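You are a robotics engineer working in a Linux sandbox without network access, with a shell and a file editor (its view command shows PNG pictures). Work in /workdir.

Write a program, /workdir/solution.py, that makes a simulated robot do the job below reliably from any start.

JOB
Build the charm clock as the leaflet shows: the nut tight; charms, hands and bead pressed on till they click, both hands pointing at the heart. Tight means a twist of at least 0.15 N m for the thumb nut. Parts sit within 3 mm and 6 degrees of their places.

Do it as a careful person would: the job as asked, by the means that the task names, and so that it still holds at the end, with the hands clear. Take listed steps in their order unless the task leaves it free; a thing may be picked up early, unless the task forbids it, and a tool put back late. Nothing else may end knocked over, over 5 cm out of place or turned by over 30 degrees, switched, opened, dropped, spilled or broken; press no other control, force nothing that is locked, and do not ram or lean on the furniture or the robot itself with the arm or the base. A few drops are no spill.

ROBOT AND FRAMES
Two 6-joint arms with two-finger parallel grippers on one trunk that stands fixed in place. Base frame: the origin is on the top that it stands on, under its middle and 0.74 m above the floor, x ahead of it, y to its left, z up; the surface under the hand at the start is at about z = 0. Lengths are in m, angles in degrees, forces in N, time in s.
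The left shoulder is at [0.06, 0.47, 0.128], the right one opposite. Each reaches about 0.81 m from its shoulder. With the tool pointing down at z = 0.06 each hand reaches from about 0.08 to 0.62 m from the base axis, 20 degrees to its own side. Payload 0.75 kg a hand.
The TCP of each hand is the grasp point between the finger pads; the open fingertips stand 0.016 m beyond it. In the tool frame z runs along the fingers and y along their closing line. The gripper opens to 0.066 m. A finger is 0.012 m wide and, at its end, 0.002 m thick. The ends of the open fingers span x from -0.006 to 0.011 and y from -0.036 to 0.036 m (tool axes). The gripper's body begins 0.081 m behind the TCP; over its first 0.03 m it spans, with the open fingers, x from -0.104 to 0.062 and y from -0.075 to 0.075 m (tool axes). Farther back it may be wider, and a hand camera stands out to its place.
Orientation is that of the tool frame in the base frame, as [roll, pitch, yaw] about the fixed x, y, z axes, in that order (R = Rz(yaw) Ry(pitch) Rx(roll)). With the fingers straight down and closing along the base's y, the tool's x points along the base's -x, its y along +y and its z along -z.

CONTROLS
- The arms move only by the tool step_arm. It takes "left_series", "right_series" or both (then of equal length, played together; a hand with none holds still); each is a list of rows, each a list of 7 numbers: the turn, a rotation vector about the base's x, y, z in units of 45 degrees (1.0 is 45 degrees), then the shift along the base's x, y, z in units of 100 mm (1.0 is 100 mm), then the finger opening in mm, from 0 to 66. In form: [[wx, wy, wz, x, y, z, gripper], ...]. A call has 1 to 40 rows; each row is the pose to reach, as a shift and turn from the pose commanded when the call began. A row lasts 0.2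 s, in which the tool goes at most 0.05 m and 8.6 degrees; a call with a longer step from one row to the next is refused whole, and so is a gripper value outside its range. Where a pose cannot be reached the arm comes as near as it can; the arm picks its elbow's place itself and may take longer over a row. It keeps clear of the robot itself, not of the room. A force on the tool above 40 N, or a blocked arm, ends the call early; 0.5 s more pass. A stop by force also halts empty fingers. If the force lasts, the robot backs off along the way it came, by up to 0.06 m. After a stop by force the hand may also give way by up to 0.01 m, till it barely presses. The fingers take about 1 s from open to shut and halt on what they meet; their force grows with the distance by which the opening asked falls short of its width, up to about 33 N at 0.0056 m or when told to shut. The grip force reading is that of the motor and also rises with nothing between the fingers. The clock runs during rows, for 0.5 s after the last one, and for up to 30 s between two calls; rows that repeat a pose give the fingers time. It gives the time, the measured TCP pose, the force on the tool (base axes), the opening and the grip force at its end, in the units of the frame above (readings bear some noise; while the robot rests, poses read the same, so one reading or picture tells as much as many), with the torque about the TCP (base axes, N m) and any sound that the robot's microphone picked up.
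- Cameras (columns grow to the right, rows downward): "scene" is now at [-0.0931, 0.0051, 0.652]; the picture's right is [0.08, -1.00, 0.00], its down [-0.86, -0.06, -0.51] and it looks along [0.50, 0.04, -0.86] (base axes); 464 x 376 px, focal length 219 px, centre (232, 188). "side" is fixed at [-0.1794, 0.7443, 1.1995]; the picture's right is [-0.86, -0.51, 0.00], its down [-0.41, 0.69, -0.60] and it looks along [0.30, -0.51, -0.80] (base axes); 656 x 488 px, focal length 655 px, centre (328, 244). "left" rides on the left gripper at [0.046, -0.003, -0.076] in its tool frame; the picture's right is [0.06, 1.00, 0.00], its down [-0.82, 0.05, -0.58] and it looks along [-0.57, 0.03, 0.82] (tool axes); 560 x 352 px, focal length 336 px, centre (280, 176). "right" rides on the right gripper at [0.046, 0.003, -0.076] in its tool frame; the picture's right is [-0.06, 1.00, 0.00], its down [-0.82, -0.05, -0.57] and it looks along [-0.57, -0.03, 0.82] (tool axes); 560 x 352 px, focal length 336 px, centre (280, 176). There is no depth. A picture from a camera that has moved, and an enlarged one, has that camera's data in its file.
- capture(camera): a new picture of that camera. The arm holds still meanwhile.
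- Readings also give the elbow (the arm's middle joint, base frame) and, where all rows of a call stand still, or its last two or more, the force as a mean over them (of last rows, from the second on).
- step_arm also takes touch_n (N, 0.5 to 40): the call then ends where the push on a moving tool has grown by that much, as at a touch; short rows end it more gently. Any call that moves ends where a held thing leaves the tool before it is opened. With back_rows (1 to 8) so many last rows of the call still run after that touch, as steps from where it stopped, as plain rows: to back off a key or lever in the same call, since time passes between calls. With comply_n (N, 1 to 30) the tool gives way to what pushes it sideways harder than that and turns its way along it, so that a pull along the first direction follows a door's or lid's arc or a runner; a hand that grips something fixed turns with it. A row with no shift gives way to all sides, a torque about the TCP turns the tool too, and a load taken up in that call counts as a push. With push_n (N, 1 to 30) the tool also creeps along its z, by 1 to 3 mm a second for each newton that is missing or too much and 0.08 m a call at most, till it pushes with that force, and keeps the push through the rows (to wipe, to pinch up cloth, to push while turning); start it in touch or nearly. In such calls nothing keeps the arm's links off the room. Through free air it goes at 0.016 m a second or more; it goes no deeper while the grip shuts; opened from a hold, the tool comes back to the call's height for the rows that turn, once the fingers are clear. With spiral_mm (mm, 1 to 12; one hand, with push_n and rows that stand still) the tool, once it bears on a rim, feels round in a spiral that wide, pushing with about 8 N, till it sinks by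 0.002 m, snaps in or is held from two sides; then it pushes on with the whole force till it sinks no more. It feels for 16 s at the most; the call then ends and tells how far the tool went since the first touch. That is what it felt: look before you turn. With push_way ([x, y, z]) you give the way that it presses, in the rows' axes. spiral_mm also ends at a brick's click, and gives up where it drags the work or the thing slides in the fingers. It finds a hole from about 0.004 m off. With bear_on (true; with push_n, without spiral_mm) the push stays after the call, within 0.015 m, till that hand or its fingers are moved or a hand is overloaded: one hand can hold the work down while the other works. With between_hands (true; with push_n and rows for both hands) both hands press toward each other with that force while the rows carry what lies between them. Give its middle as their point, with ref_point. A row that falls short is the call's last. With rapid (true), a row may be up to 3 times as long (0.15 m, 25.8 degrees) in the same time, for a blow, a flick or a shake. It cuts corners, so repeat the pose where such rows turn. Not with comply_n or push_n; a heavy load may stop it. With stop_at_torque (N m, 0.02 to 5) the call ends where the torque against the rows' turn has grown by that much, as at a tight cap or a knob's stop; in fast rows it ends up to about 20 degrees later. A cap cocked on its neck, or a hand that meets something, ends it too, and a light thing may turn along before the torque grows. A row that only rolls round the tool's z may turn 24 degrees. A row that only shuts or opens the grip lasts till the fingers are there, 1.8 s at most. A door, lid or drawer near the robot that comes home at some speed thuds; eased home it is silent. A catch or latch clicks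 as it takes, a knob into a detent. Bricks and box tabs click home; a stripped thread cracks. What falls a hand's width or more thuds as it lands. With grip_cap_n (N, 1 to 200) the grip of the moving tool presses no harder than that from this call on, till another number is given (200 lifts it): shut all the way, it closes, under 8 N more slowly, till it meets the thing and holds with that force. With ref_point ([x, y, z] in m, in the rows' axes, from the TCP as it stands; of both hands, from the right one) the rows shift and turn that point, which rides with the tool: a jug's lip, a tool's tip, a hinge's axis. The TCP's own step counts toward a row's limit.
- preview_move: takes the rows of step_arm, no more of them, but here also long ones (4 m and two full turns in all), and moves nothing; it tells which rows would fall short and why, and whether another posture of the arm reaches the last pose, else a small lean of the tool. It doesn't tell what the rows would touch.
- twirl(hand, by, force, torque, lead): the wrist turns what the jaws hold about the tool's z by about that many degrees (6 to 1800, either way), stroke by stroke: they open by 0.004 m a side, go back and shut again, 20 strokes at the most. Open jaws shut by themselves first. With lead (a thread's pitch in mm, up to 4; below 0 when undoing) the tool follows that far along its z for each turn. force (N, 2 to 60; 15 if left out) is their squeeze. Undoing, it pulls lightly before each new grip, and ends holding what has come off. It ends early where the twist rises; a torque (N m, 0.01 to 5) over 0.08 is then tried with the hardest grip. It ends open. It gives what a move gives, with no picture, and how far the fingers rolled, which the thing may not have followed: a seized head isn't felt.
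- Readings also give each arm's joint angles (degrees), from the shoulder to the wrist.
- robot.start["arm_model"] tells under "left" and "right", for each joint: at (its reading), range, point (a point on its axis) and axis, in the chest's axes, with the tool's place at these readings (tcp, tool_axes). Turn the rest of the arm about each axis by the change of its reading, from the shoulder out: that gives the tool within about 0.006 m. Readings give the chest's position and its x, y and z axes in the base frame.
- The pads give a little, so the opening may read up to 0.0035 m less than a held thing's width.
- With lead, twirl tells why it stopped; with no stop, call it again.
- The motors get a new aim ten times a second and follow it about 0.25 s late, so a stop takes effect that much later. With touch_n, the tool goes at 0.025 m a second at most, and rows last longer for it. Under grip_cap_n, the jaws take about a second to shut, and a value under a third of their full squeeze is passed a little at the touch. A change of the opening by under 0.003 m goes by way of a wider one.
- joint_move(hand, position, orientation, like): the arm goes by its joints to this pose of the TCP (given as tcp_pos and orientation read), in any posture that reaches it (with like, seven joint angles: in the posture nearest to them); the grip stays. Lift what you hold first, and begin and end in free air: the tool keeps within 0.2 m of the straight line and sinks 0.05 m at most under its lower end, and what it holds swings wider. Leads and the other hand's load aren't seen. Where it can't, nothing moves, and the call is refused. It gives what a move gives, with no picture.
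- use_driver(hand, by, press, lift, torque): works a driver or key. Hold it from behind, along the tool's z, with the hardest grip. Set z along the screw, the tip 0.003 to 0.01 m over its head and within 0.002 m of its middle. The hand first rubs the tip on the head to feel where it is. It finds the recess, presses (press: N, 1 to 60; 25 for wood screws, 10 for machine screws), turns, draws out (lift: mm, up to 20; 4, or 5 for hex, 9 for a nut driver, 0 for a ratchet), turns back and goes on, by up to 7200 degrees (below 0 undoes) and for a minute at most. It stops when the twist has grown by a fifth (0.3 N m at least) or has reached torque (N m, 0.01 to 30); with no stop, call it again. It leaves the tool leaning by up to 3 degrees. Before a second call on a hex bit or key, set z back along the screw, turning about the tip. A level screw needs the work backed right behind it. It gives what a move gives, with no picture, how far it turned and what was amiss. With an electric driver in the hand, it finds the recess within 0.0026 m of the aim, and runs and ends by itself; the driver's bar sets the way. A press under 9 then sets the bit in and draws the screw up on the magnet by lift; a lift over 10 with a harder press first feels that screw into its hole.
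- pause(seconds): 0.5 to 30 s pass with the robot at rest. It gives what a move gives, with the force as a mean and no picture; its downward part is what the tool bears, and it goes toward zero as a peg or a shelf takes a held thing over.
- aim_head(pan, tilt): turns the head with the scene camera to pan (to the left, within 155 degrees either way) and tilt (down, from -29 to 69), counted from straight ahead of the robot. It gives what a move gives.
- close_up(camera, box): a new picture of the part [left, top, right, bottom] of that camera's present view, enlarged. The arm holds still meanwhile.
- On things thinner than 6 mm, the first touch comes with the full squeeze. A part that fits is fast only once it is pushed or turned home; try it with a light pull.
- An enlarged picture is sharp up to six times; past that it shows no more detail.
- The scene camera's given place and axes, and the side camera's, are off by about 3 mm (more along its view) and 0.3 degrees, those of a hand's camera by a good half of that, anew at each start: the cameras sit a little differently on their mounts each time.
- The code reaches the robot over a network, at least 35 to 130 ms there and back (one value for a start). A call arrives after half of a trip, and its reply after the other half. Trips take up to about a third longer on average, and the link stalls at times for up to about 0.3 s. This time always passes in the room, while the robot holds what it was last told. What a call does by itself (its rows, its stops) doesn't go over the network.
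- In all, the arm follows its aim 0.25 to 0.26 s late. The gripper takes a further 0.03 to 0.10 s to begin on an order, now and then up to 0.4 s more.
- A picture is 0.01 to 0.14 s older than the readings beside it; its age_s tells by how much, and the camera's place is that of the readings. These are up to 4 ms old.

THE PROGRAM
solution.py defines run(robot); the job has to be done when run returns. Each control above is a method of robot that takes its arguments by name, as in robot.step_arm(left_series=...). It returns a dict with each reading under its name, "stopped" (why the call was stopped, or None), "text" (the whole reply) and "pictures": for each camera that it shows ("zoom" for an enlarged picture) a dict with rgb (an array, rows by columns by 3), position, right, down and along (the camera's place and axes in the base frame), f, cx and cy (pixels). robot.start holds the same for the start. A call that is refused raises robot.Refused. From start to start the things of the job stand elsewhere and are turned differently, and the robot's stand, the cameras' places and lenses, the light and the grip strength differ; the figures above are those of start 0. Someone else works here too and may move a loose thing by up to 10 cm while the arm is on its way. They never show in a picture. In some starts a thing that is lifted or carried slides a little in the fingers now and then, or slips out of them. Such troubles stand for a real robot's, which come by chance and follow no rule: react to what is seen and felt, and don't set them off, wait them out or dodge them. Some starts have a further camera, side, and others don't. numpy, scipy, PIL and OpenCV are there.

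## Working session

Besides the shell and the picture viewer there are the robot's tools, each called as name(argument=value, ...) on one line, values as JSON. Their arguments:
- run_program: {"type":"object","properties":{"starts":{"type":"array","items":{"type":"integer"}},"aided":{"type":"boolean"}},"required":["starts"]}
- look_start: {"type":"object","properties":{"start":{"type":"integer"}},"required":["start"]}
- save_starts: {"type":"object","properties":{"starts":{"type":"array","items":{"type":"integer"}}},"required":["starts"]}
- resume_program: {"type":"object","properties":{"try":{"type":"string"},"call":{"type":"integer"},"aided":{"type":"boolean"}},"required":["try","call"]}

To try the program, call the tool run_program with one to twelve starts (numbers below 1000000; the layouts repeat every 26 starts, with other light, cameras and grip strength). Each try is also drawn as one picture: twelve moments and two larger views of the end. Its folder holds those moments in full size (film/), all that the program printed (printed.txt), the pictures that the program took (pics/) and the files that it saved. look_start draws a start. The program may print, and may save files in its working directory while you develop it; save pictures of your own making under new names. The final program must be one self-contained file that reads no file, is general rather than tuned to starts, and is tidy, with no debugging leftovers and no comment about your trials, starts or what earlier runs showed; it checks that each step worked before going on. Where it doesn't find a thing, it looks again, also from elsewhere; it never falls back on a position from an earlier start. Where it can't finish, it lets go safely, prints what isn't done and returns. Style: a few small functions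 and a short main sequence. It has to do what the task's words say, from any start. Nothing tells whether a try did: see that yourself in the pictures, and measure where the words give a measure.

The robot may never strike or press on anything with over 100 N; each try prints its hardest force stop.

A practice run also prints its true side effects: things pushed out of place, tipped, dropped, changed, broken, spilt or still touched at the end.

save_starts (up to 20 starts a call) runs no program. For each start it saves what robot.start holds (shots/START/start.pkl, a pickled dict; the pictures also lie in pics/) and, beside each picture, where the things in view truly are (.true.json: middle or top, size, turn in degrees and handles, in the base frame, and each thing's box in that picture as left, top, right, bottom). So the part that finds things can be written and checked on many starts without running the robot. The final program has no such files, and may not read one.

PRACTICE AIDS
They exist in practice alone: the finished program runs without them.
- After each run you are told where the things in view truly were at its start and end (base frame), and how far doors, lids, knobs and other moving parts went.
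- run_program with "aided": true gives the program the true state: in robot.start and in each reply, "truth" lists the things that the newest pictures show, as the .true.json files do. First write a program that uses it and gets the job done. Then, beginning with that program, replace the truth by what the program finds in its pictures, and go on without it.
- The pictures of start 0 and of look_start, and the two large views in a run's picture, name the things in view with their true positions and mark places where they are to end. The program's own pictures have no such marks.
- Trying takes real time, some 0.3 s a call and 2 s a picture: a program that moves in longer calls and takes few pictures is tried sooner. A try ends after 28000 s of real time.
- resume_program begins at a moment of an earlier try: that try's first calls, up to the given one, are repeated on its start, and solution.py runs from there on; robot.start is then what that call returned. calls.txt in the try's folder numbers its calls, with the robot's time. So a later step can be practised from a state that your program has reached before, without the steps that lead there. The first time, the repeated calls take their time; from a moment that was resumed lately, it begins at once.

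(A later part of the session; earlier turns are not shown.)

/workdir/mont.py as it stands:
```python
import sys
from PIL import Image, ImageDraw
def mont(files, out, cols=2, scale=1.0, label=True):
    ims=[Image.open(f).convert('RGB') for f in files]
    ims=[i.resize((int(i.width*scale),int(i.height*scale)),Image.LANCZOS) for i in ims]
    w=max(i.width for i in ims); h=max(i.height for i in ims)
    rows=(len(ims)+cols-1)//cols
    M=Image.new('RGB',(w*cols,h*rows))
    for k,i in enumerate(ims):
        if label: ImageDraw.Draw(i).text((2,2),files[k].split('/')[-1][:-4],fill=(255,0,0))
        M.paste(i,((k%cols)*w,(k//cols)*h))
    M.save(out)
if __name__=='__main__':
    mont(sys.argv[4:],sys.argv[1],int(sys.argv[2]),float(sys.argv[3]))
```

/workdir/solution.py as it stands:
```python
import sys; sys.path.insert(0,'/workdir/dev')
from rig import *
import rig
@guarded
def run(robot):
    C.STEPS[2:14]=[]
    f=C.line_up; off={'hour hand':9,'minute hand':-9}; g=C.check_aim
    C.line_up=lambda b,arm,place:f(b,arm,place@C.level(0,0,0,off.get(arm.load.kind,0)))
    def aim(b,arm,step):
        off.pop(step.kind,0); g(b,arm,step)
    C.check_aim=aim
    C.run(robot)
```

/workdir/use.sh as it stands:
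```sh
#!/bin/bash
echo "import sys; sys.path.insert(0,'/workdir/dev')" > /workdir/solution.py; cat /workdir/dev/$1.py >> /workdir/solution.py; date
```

run_program(starts=[104,133], aided=true)

```text
start 104: the program ran to its end; ended at 599 s after 782 calls; force stops 0; side effects: none; picture: runs/035_start104/film.png
truly, at the start (base frame, m): clock case middle [0.332, 0.007, 0.037], turned -88.0 degrees; clock dial middle [0.426, 0.399, 0.008], turned 109.0 degrees; thumb nut middle [0.11, 0.134, 0.005], turned 129.0 degrees; flower charm middle [0.274, -0.132, 0.006], turned -31.0 degrees; star charm middle [0.235, -0.249, 0.006], turned 113.0 degrees; flower charm middle [0.163, -0.308, 0.006], turned -154.0 degrees; heart charm middle [0.281, -0.312, 0.006], turned -57.0 degrees; flower charm middle [0.284, -0.19, 0.006], turned -45.0 degrees; flower charm middle [0.288, -0.255, 0.006], turned -20.0 degrees; star charm middle [0.364, -0.326, 0.006], turned 6.0 degrees; flower charm middle [0.29, -0.405, 0.006], turned 88.0 degrees; flower charm middle [0.344, -0.188, 0.006], turned -57.0 degrees; star charm middle [0.449, -0.269, 0.006], turned -176.0 degrees; flower charm middle [0.461, -0.342, 0.006], turned -176.0 degrees; flower charm middle [0.525, -0.309, 0.006], turned 111.0 degrees; hour hand middle [0.168, 0.091, 0.005], turned 10.0 degrees
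truly, at the end (base frame, m): clock case middle [0.328, 0.014, 0.037], turned -80.0 degrees; clock dial middle [0.328, 0.015, 0.032], turned -81.0 degrees; thumb nut middle [0.328, 0.014, 0.044], turned 141.0 degrees; flower charm middle [0.274, -0.132, 0.006], turned -31.0 degrees; star charm middle [0.235, -0.249, 0.006], turned 113.0 degrees; flower charm middle [0.163, -0.308, 0.006], turned -154.0 degrees; heart charm middle [0.281, -0.312, 0.006], turned -57.0 degrees; flower charm middle [0.284, -0.19, 0.006], turned -45.0 degrees; flower charm middle [0.288, -0.255, 0.006], turned -20.0 degrees; star charm middle [0.364, -0.326, 0.006], turned 6.0 degrees; flower charm middle [0.29, -0.405, 0.006], turned 88.0 degrees; flower charm middle [0.344, -0.188, 0.006], turned -57.0 degrees; star charm middle [0.449, -0.269, 0.006], turned -176.0 degrees; flower charm middle [0.461, -0.342, 0.006], turned -176.0 degrees; flower charm middle [0.525, -0.309, 0.006], turned 111.0 degrees; hour hand middle [0.394, 0.187, 0.005], turned -116.0 degrees
hour hand: the hour hand was 8 degrees off the heart
minute hand: the minute hand was -10 degrees off the heart
minute hand: the arm was stopped
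hour hand: no loose hour hand was found
hour hand: no loose hour hand was found
hour hand: no loose hour hand was found
hour hand: no loose hour hand was found
hour hand: no loose hour hand was found
hour hand: no loose hour hand was found
hour hand: the hour hand is not where it was
Not done: hour hand, minute hand, bead

start 133: the program ran to its end; ended at 707 s after 822 calls; force stops 0; side effects: none; picture: runs/035_start133/film.png
truly, at the start (base frame, m): clock case middle [0.205, -0.023, 0.037], turned -88.0 degrees; clock dial middle [0.343, 0.289, 0.02], turned 6.0 degrees; thumb nut middle [0.111, 0.172, 0.005], turned -151.0 degrees; flower charm middle [0.178, -0.199, 0.006], turned -17.0 degrees; star charm middle [0.18, -0.258, 0.006], turned -157.0 degrees; flower charm middle [0.099, -0.242, 0.006], turned 112.0 degrees; heart charm middle [0.171, -0.396, 0.006], turned 118.0 degrees; flower charm middle [0.254, -0.183, 0.006], turned 55.0 degrees; flower charm middle [0.261, -0.25, 0.006], turned -23.0 degrees; star charm middle [0.235, -0.31, 0.006], turned 84.0 degrees; flower charm middle [0.254, -0.368, 0.006], turned -180.0 degrees; flower charm middle [0.398, -0.172, 0.006], turned 125.0 degrees; star charm middle [0.316, -0.25, 0.006], turned 166.0 degrees; flower charm middle [0.396, -0.307, 0.006], turned -155.0 degrees; flower charm middle [0.298, -0.331, 0.006], turned -85.0 degrees; hour hand middle [0.17, 0.193, 0.005], turned -8.0 degrees
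truly, at the end (base frame, m): clock case middle [0.2, -0.008, 0.037], turned -89.0 degrees; clock dial middle [0.201, -0.008, 0.032], turned -89.0 degrees; thumb nut middle [0.2, -0.008, 0.044], turned -152.0 degrees; flower charm middle [0.178, -0.199, 0.006], turned -17.0 degrees; star charm middle [0.18, -0.258, 0.006], turned -157.0 degrees; flower charm middle [0.099, -0.242, 0.006], turned 112.0 degrees; heart charm middle [0.171, -0.396, 0.006], turned 118.0 degrees; flower charm middle [0.254, -0.183, 0.006], turned 55.0 degrees; flower charm middle [0.261, -0.25, 0.006], turned -23.0 degrees; star charm middle [0.235, -0.31, 0.006], turned 84.0 degrees; flower charm middle [0.254, -0.368, 0.006], turned -180.0 degrees; flower charm middle [0.398, -0.172, 0.006], turned 125.0 degrees; star charm middle [0.316, -0.25, 0.006], turned 166.0 degrees; flower charm middle [0.396, -0.307, 0.006], turned -155.0 degrees; flower charm middle [0.298, -0.331, 0.006], turned -85.0 degrees; hour hand middle [0.184, 0.182, 0.005], turned -151.0 degrees
hour hand: the hour hand was 7 degrees off the heart
minute hand: the minute hand was -10 degrees off the heart
minute hand: the minute hand is not where it was
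minute hand: the arm was stopped
hour hand: no loose hour hand was found
hour hand: no loose hour hand was found
hour hand: no loose hour hand was found
hour hand: no loose hour hand was found
hour hand: no loose hour hand was found
hour hand: no loose hour hand was found
hour hand: no loose hour hand was found
Not done: hour hand, minute hand, bead
```

```bash
cd /workdir && for s in 104 133; do echo == $s; awk '/STEP hour hand/{f=1} f' runs/035_start$s/out.txt | grep -v -E ' cmd|preview|follow| held| release' | cut -c1-150 | head -48; done
```

```text
== 104
[195|207s] STEP hour hand real 356s
[205|207s] survey {'hour hand': [[173, 74]], 'minute hand': [[148, 241]], 'bead': [[483, -145]]}
[207|207s] PICK hour hand left cost 4.5 at [172.9  73.6   0.0] y99.9 t0.0 heading -80 tilt 0 spin 0
[209|215s]  sight hour hand [171.7  75.4   1.5] y98.7 t0.4 d [-1.2  1.7  1.5] share 0.72
[212|217s]  sight hour hand [172.0  75.6   2.0] y98.9 t0.4 d [0.3 0.2 0.5] share 1.00
[215|219s]  sight hour hand [172.2  75.8   2.0] y99.0 t0.7 d [ 0.1  0.2 -0.1] share 1.00
[218|224s]  clock [328.5  13.8   2.8] y6.8 t0.0 d [-1.1  0.8  2.8] lean [ 2.9 -1.0  0.0] share 0.99
[221|226s]  lower from [ -0.3   0.6 -28.4] [-0.4 -0.3 -8.7]
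[231|234s]  lowered to [0.5 0.3 1.5] [-0.1  0.1 -8.7] F8
[234|236s]  clock [328.4  14.5   2.6] y7.4 t0.0 d [ 0.2  0.5 -0.2] lean [ 2.9 -0.8  0.0] share 0.97
[239|240s] EVENT pop None
[239|240s] !! check_aim the hour hand was 8 degrees off the heart
[239|240s] !! press_fit the hour hand was 8 degrees off the heart
[239|240s] TAKE_STOCK clicks 0 done 2
[245|249s] find_clock [329.7  13.0   0.0] y9.3 t0.0 leaflet [540.0 -40.0   0.0] y-2.0 t0.0
[246|249s] STEP minute hand real 429s
[255|249s] survey {'minute hand': [[148, 241]], 'bead': [[482, -145]]}
[257|249s] PICK minute hand left cost 4.6 at [147.7 241.1   0.0] y84.0 t0.0 heading -96 tilt 0 spin 0
[259|255s]  sight minute hand [144.8 240.9  -0.4] y83.2 t0.3 d [-3.0 -0.2 -0.4] share 1.00
[261|256s]  sight minute hand [145.5 241.2   0.1] y83.6 t1.2 d [0.7 0.3 0.6] share 0.97
[264|258s]  sight minute hand [145.9 241.8   0.5] y83.3 t1.1 d [0.4 0.5 0.4] share 0.92
[267|264s]  clock [328.4  13.9   3.0] y6.7 t0.0 d [-1.2  0.8  3.0] lean [ 2.8 -1.0  0.0] share 0.95
[269|265s]  lower from [ -0.6  -0.0 -17.4] [-0.9 -0.5  9.3]
[276|271s]  lowered to [ 0.0 -0.3 -0.2] [-0.6  0.0  9.4] F6
[279|273s]  clock [328.1  14.1   2.6] y7.2 t0.0 d [ 0.2 -0.4  0.2] lean [ 2.7 -1.1  0.0] share 0.92
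[284|277s] EVENT pop None
[284|277s] !! check_aim the minute hand was -10 degrees off the heart
[284|277s] !! press_fit the minute hand was -10 degrees off the heart
[284|277s] TAKE_STOCK clicks 1 done 3
[289|284s] find_clock [329.9  13.0   0.0] y9.6 t0.0 leaflet [540.0 -40.0   0.0] y-2.0 t0.0
[290|284s] INPLACE? minute hand
[290|284s] STEP minute hand real 501s
[292|284s] PICK minute hand left cost 4.3 at [329.9  13.0  58.0] y8.2 t0.0 heading 8 tilt -10 spin 0
[294|289s]  sight minute hand [329.3  16.0  60.0] y6.1 t2.6 d [-0.6  3.0  2.0] share 0.65
[296|290s]  sight minute hand [328.2  15.9  61.3] y6.1 t3.1 d [-1.1 -0.1  1.2] share 0.95
[299|292s]  sight minute hand [328.5  15.7  61.6] y6.3 t3.1 d [ 0.2 -0.2  0.4] share 0.95
[301|294s] EVENT pop None
[301|294s] !! press_fit the arm was stopped
[301|294s] TAKE_STOCK clicks 0 done 3
[304|299s] find_clock [328.9  15.6   0.0] y9.6 t0.0 leaflet [540.0 -40.0   0.0] y-2.0 t0.0
[322|299s] survey {'hour hand': [], 'bead': [[482, -145]]}
[322|299s] SET_DOWN minute hand [375.0 200.0   0.0] y-30.0 t0.0
[323|309s]  lower from [  1.1  -1.8 -24.7] [0.4 0.1 0.1]
[328|313s]  lowered to [-1.3  1.4 -9.2] [0.6 0.4 0.1] F6
[333|319s] STEP hour hand real 597s
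[396|359s] !! survey no loose hour hand was found
[396|359s] !! press_fit no loose hour hand was found
[396|359s] TAKE_STOCK clicks 0 done 2
== 133
[191|207s] STEP hour hand real 368s
[200|207s] survey {'hour hand': [[162, 175]], 'minute hand': [[135, 319]], 'bead': [[333, -170]]}
[202|207s] PICK hour hand left cost 4.3 at [161.5 175.3   0.0] y82.2 t0.0 heading -98 tilt 0 spin 0
[204|216s]  sight hour hand [165.0 174.5   3.5] y83.6 t0.3 d [ 3.4 -0.8  3.5] share 0.68
[207|218s]  sight hour hand [165.0 174.5   2.6] y83.9 t0.5 d [ 0.0 -0.0 -0.9] share 0.97
[210|220s]  sight hour hand [165.0 174.5   3.7] y83.9 t1.0 d [-0.0  0.1  1.1] share 0.94
[213|225s]  clock [200.4 -12.3   6.9] y0.3 t0.0 d [ 4.8 -0.7  6.9] lean [ 3.3 -0.1  0.0] share 0.99
[216|227s]  lower from [  0.9   1.8 -31.0] [-0.5 -0.2 -8.0]
[227|236s]  lowered to [ 0.4  0.3 -0.2] [ 0.5  0.1 -7.9] F8
[230|238s]  clock [200.6 -10.8   6.6] y0.9 t0.0 d [-0.3  0.3  0.4] lean [3.3 0.0 0.0] share 0.97
[233|240s] EVENT pop None
[233|240s] !! check_aim the hour hand was 7 degrees off the heart
[233|240s] !! press_fit the hour hand was 7 degrees off the heart
[233|240s] TAKE_STOCK clicks 0 done 2
[239|248s] find_clock [195.5 -11.0   0.0] y0.2 t0.0 leaflet [465.0 -60.0   0.0] y-2.0 t0.0
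[240|248s] INPLACE? hour hand
[240|248s] STEP hour hand real 441s
[242|248s] PICK hour hand right cost 7.7 at [195.5 -11.0  49.0] y-4.1 t0.0 heading -184 tilt -10 spin 0
[244|252s]  clock [206.0 -16.9  -2.0] y3.2 t0.0 d [10.6 -6.0 -2.0] lean [ 1.3 -2.4  0.0] share 0.97
[246|256s]  sight hour hand [207.1 -19.8  49.3] y-2.1 t1.1 d [11.7 -8.8  0.3] share 0.93
[249|259s]  sight hour hand [206.6 -20.4  50.3] y-0.8 t1.5 d [-0.5 -0.6  1.0] share 0.91
[252|260s]  sight hour hand [206.3 -20.3  50.5] y-0.9 t2.1 d [-0.3  0.1  0.2] share 0.91
[255|263s]  clock [207.7 -23.1   1.0] y3.5 t0.0 d [ 1.7 -6.1  3.0] lean [ 0.6 -1.8  0.0] share 1.00
[259|266s]  lower from [ -0.1   0.7 -29.6] [ 0.7  0.2 -0.7]
[264|270s]  lowered to [ -0.9  -0.4 -22.3] [-0.5  0.7 -0.7] F7
[267|278s]  clock [207.3 -23.3   0.8] y3.2 t0.0 d [ 0.2 -0.2  0.4] lean [ 0.3 -2.0  0.0] share 1.00
[270|279s]  lower from [ -0.5   0.6 -32.0] [-0.2  0.0  0.3]
[284|291s]  lowered to [ 1.6 -0.4  0.8] [-2.0  0.4  0.0] F11
[287|292s]  clock [207.3 -22.7  -0.2] y3.6 t0.0 d [-0.2  0.4 -0.1] lean [ 0.6 -2.1  0.0] share 0.98
[288|292s] AIMED hour hand 0.3 share 0.88
[289|294s] DONE hour hand
[289|294s] STEP minute hand real 520s
[299|300s] survey {'minute hand': [[135, 319]], 'bead': [[331, -170]]}
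[301|300s] PICK minute hand left cost 4.0 at [135.0 319.3   0.0] y56.2 t0.0 heading 56 tilt -10 spin 0
[303|307s]  sight minute hand [135.3 317.1   0.5] y57.7 t0.8 d [ 0.2 -2.2  0.5] share 0.69
[305|308s]  sight minute hand [136.3 317.0   0.7] y58.2 t1.0 d [ 1.1 -0.1  0.2] share 0.99
[308|310s]  sight minute hand [135.6 316.8   0.6] y58.2 t1.1 d [-0.7 -0.2 -0.1] share 1.00
[311|316s]  clock [201.2 -14.2   5.0] y1.0 t0.0 d [-6.1  8.5  5.2] lean [3.3 0.1 0.0] share 0.94
[314|318s]  lower from [ -0.2   2.2 -14.8] [-1.0 -0.5  9.4]
[321|324s]  lowered to [-0.0 -0.1 -0.9] [ 0.0 -0.2  9.9] F0
[323|325s]  clock [200.6 -12.9   4.7] y1.3 t0.0 d [-0.1  0.2 -0.1] lean [3.3 0.1 0.0] share 0.89
[326|328s] EVENT pop None
[326|328s] !! check_aim the minute hand was -10 degrees off the heart
[326|328s] !! press_fit the minute hand was -10 degrees off the heart
[326|328s] TAKE_STOCK clicks 1 done 3
[331|333s] find_clock [194.7 -13.9   0.0] y-59.7 t0.0 leaflet [465.0 -60.0   0.0] y-2.0 t0.0
[332|333s] INPLACE? minute hand
[332|333s] STEP minute hand real 617s
```

```bash
cd /workdir && awk '/INPLACE\? minute/{f=1} f' runs/035_start104/out.txt | head -16 | cut -c1-170; ls runs/035_start104/ov | awk -F. '$1>=290 && $1<330' | tr '\n' ' '; python3 mont.py pics/m.png 2 0.7 runs/035_start104/ov/029[0-9].jpg
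```

```text
[290|284s] INPLACE? minute hand
[290|284s] STEP minute hand real 501s
[292|284s] PICK minute hand left cost 4.3 at [329.9  13.0  58.0] y8.2 t0.0 heading 8 tilt -10 spin 0
[293|289s]    l cmd[  -8.4 -454.4 -178.2]14° got[ -11.7 -450.8 -178.4] z113.6 F[-2.6  4.2 -1.5] Tz-0.02 w30.1 
[294|289s]  sight minute hand [329.3  16.0  60.0] y6.1 t2.6 d [-0.6  3.0  2.0] share 0.65
[295|290s]    l cmd[  8.6   0.4 -14.7]4° got[  8.4   1.9 -14.5] z99.3 F[-2.2  4.3  0.0] Tz-0.01 w30.1 
[296|290s]  sight minute hand [328.2  15.9  61.3] y6.1 t3.1 d [-1.1 -0.1  1.2] share 0.95
[297|291s]    l cmd[ -0.6  -1.9 -15.7]1° got[ -0.5  -5.7 -10.9] z88.4 F[-0.4 -1.3  1.8] Tz-0.01 w30.1 
[298|292s]    l cmd[-0.1  3.8 -6.0]0° got[ -0.5   4.4 -11.8] z76.6 F[ 1.1 -3.4  0.7] Tz-0.02 w30.1 
[299|292s]  sight minute hand [328.5  15.7  61.6] y6.3 t3.1 d [ 0.2 -0.2  0.4] share 0.95
[300|293s]    l cmd[0.0 0.0 0.0]0° got[-0.7 -0.7 -2.3] z74.4 F[ 2.9 -3.8  2.1] Tz-0.02 w15.1 
[301|294s] EVENT pop None
[301|294s]    l cmd[ 1.4 -2.8 48.7]5° got[ 1.9  1.1 38.5] z112.9 F[-0.3 -0.5 -1.4] Tz0.05 w15.1 pop
[301|294s] !! press_fit the arm was stopped
[301|294s] TAKE_STOCK clicks 0 done 3
[302|299s]    l cmd[ -0.9 452.9 167.1]13° got[  1.6 448.7 181.8] z294.7 F[-1.0  0.7 -3.4] Tz-0.02 w15.1 
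0290.jpg 0294.jpg 0296.jpg 0299.jpg 0304.jpg 0312.jpg 0313.jpg 0314.jpg 0315.jpg 0316.jpg 0317.jpg 0318.jpg 0319.jpg 0320.jpg 0321.jpg 0322.jpg 
```

View /workdir/pics/m.png

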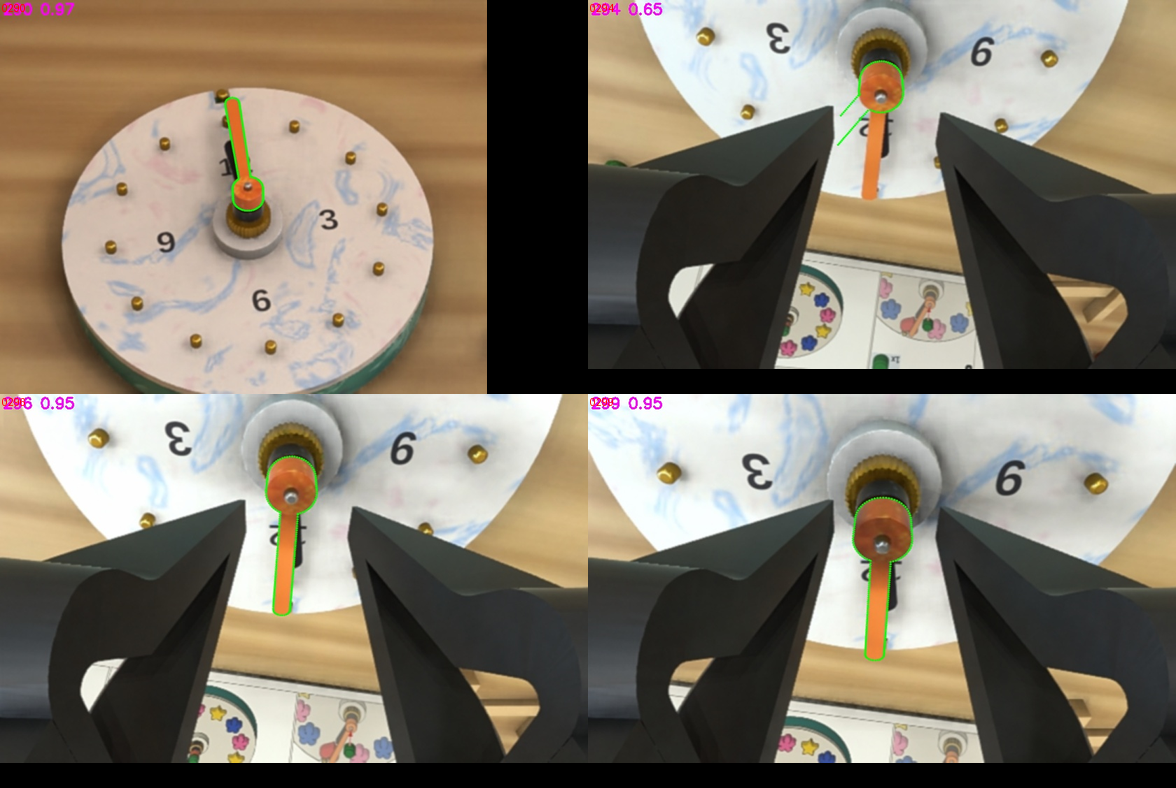

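```bash
cd /workdir && ./use.sh full && nproc
```

```text
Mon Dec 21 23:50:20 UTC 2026
2
```

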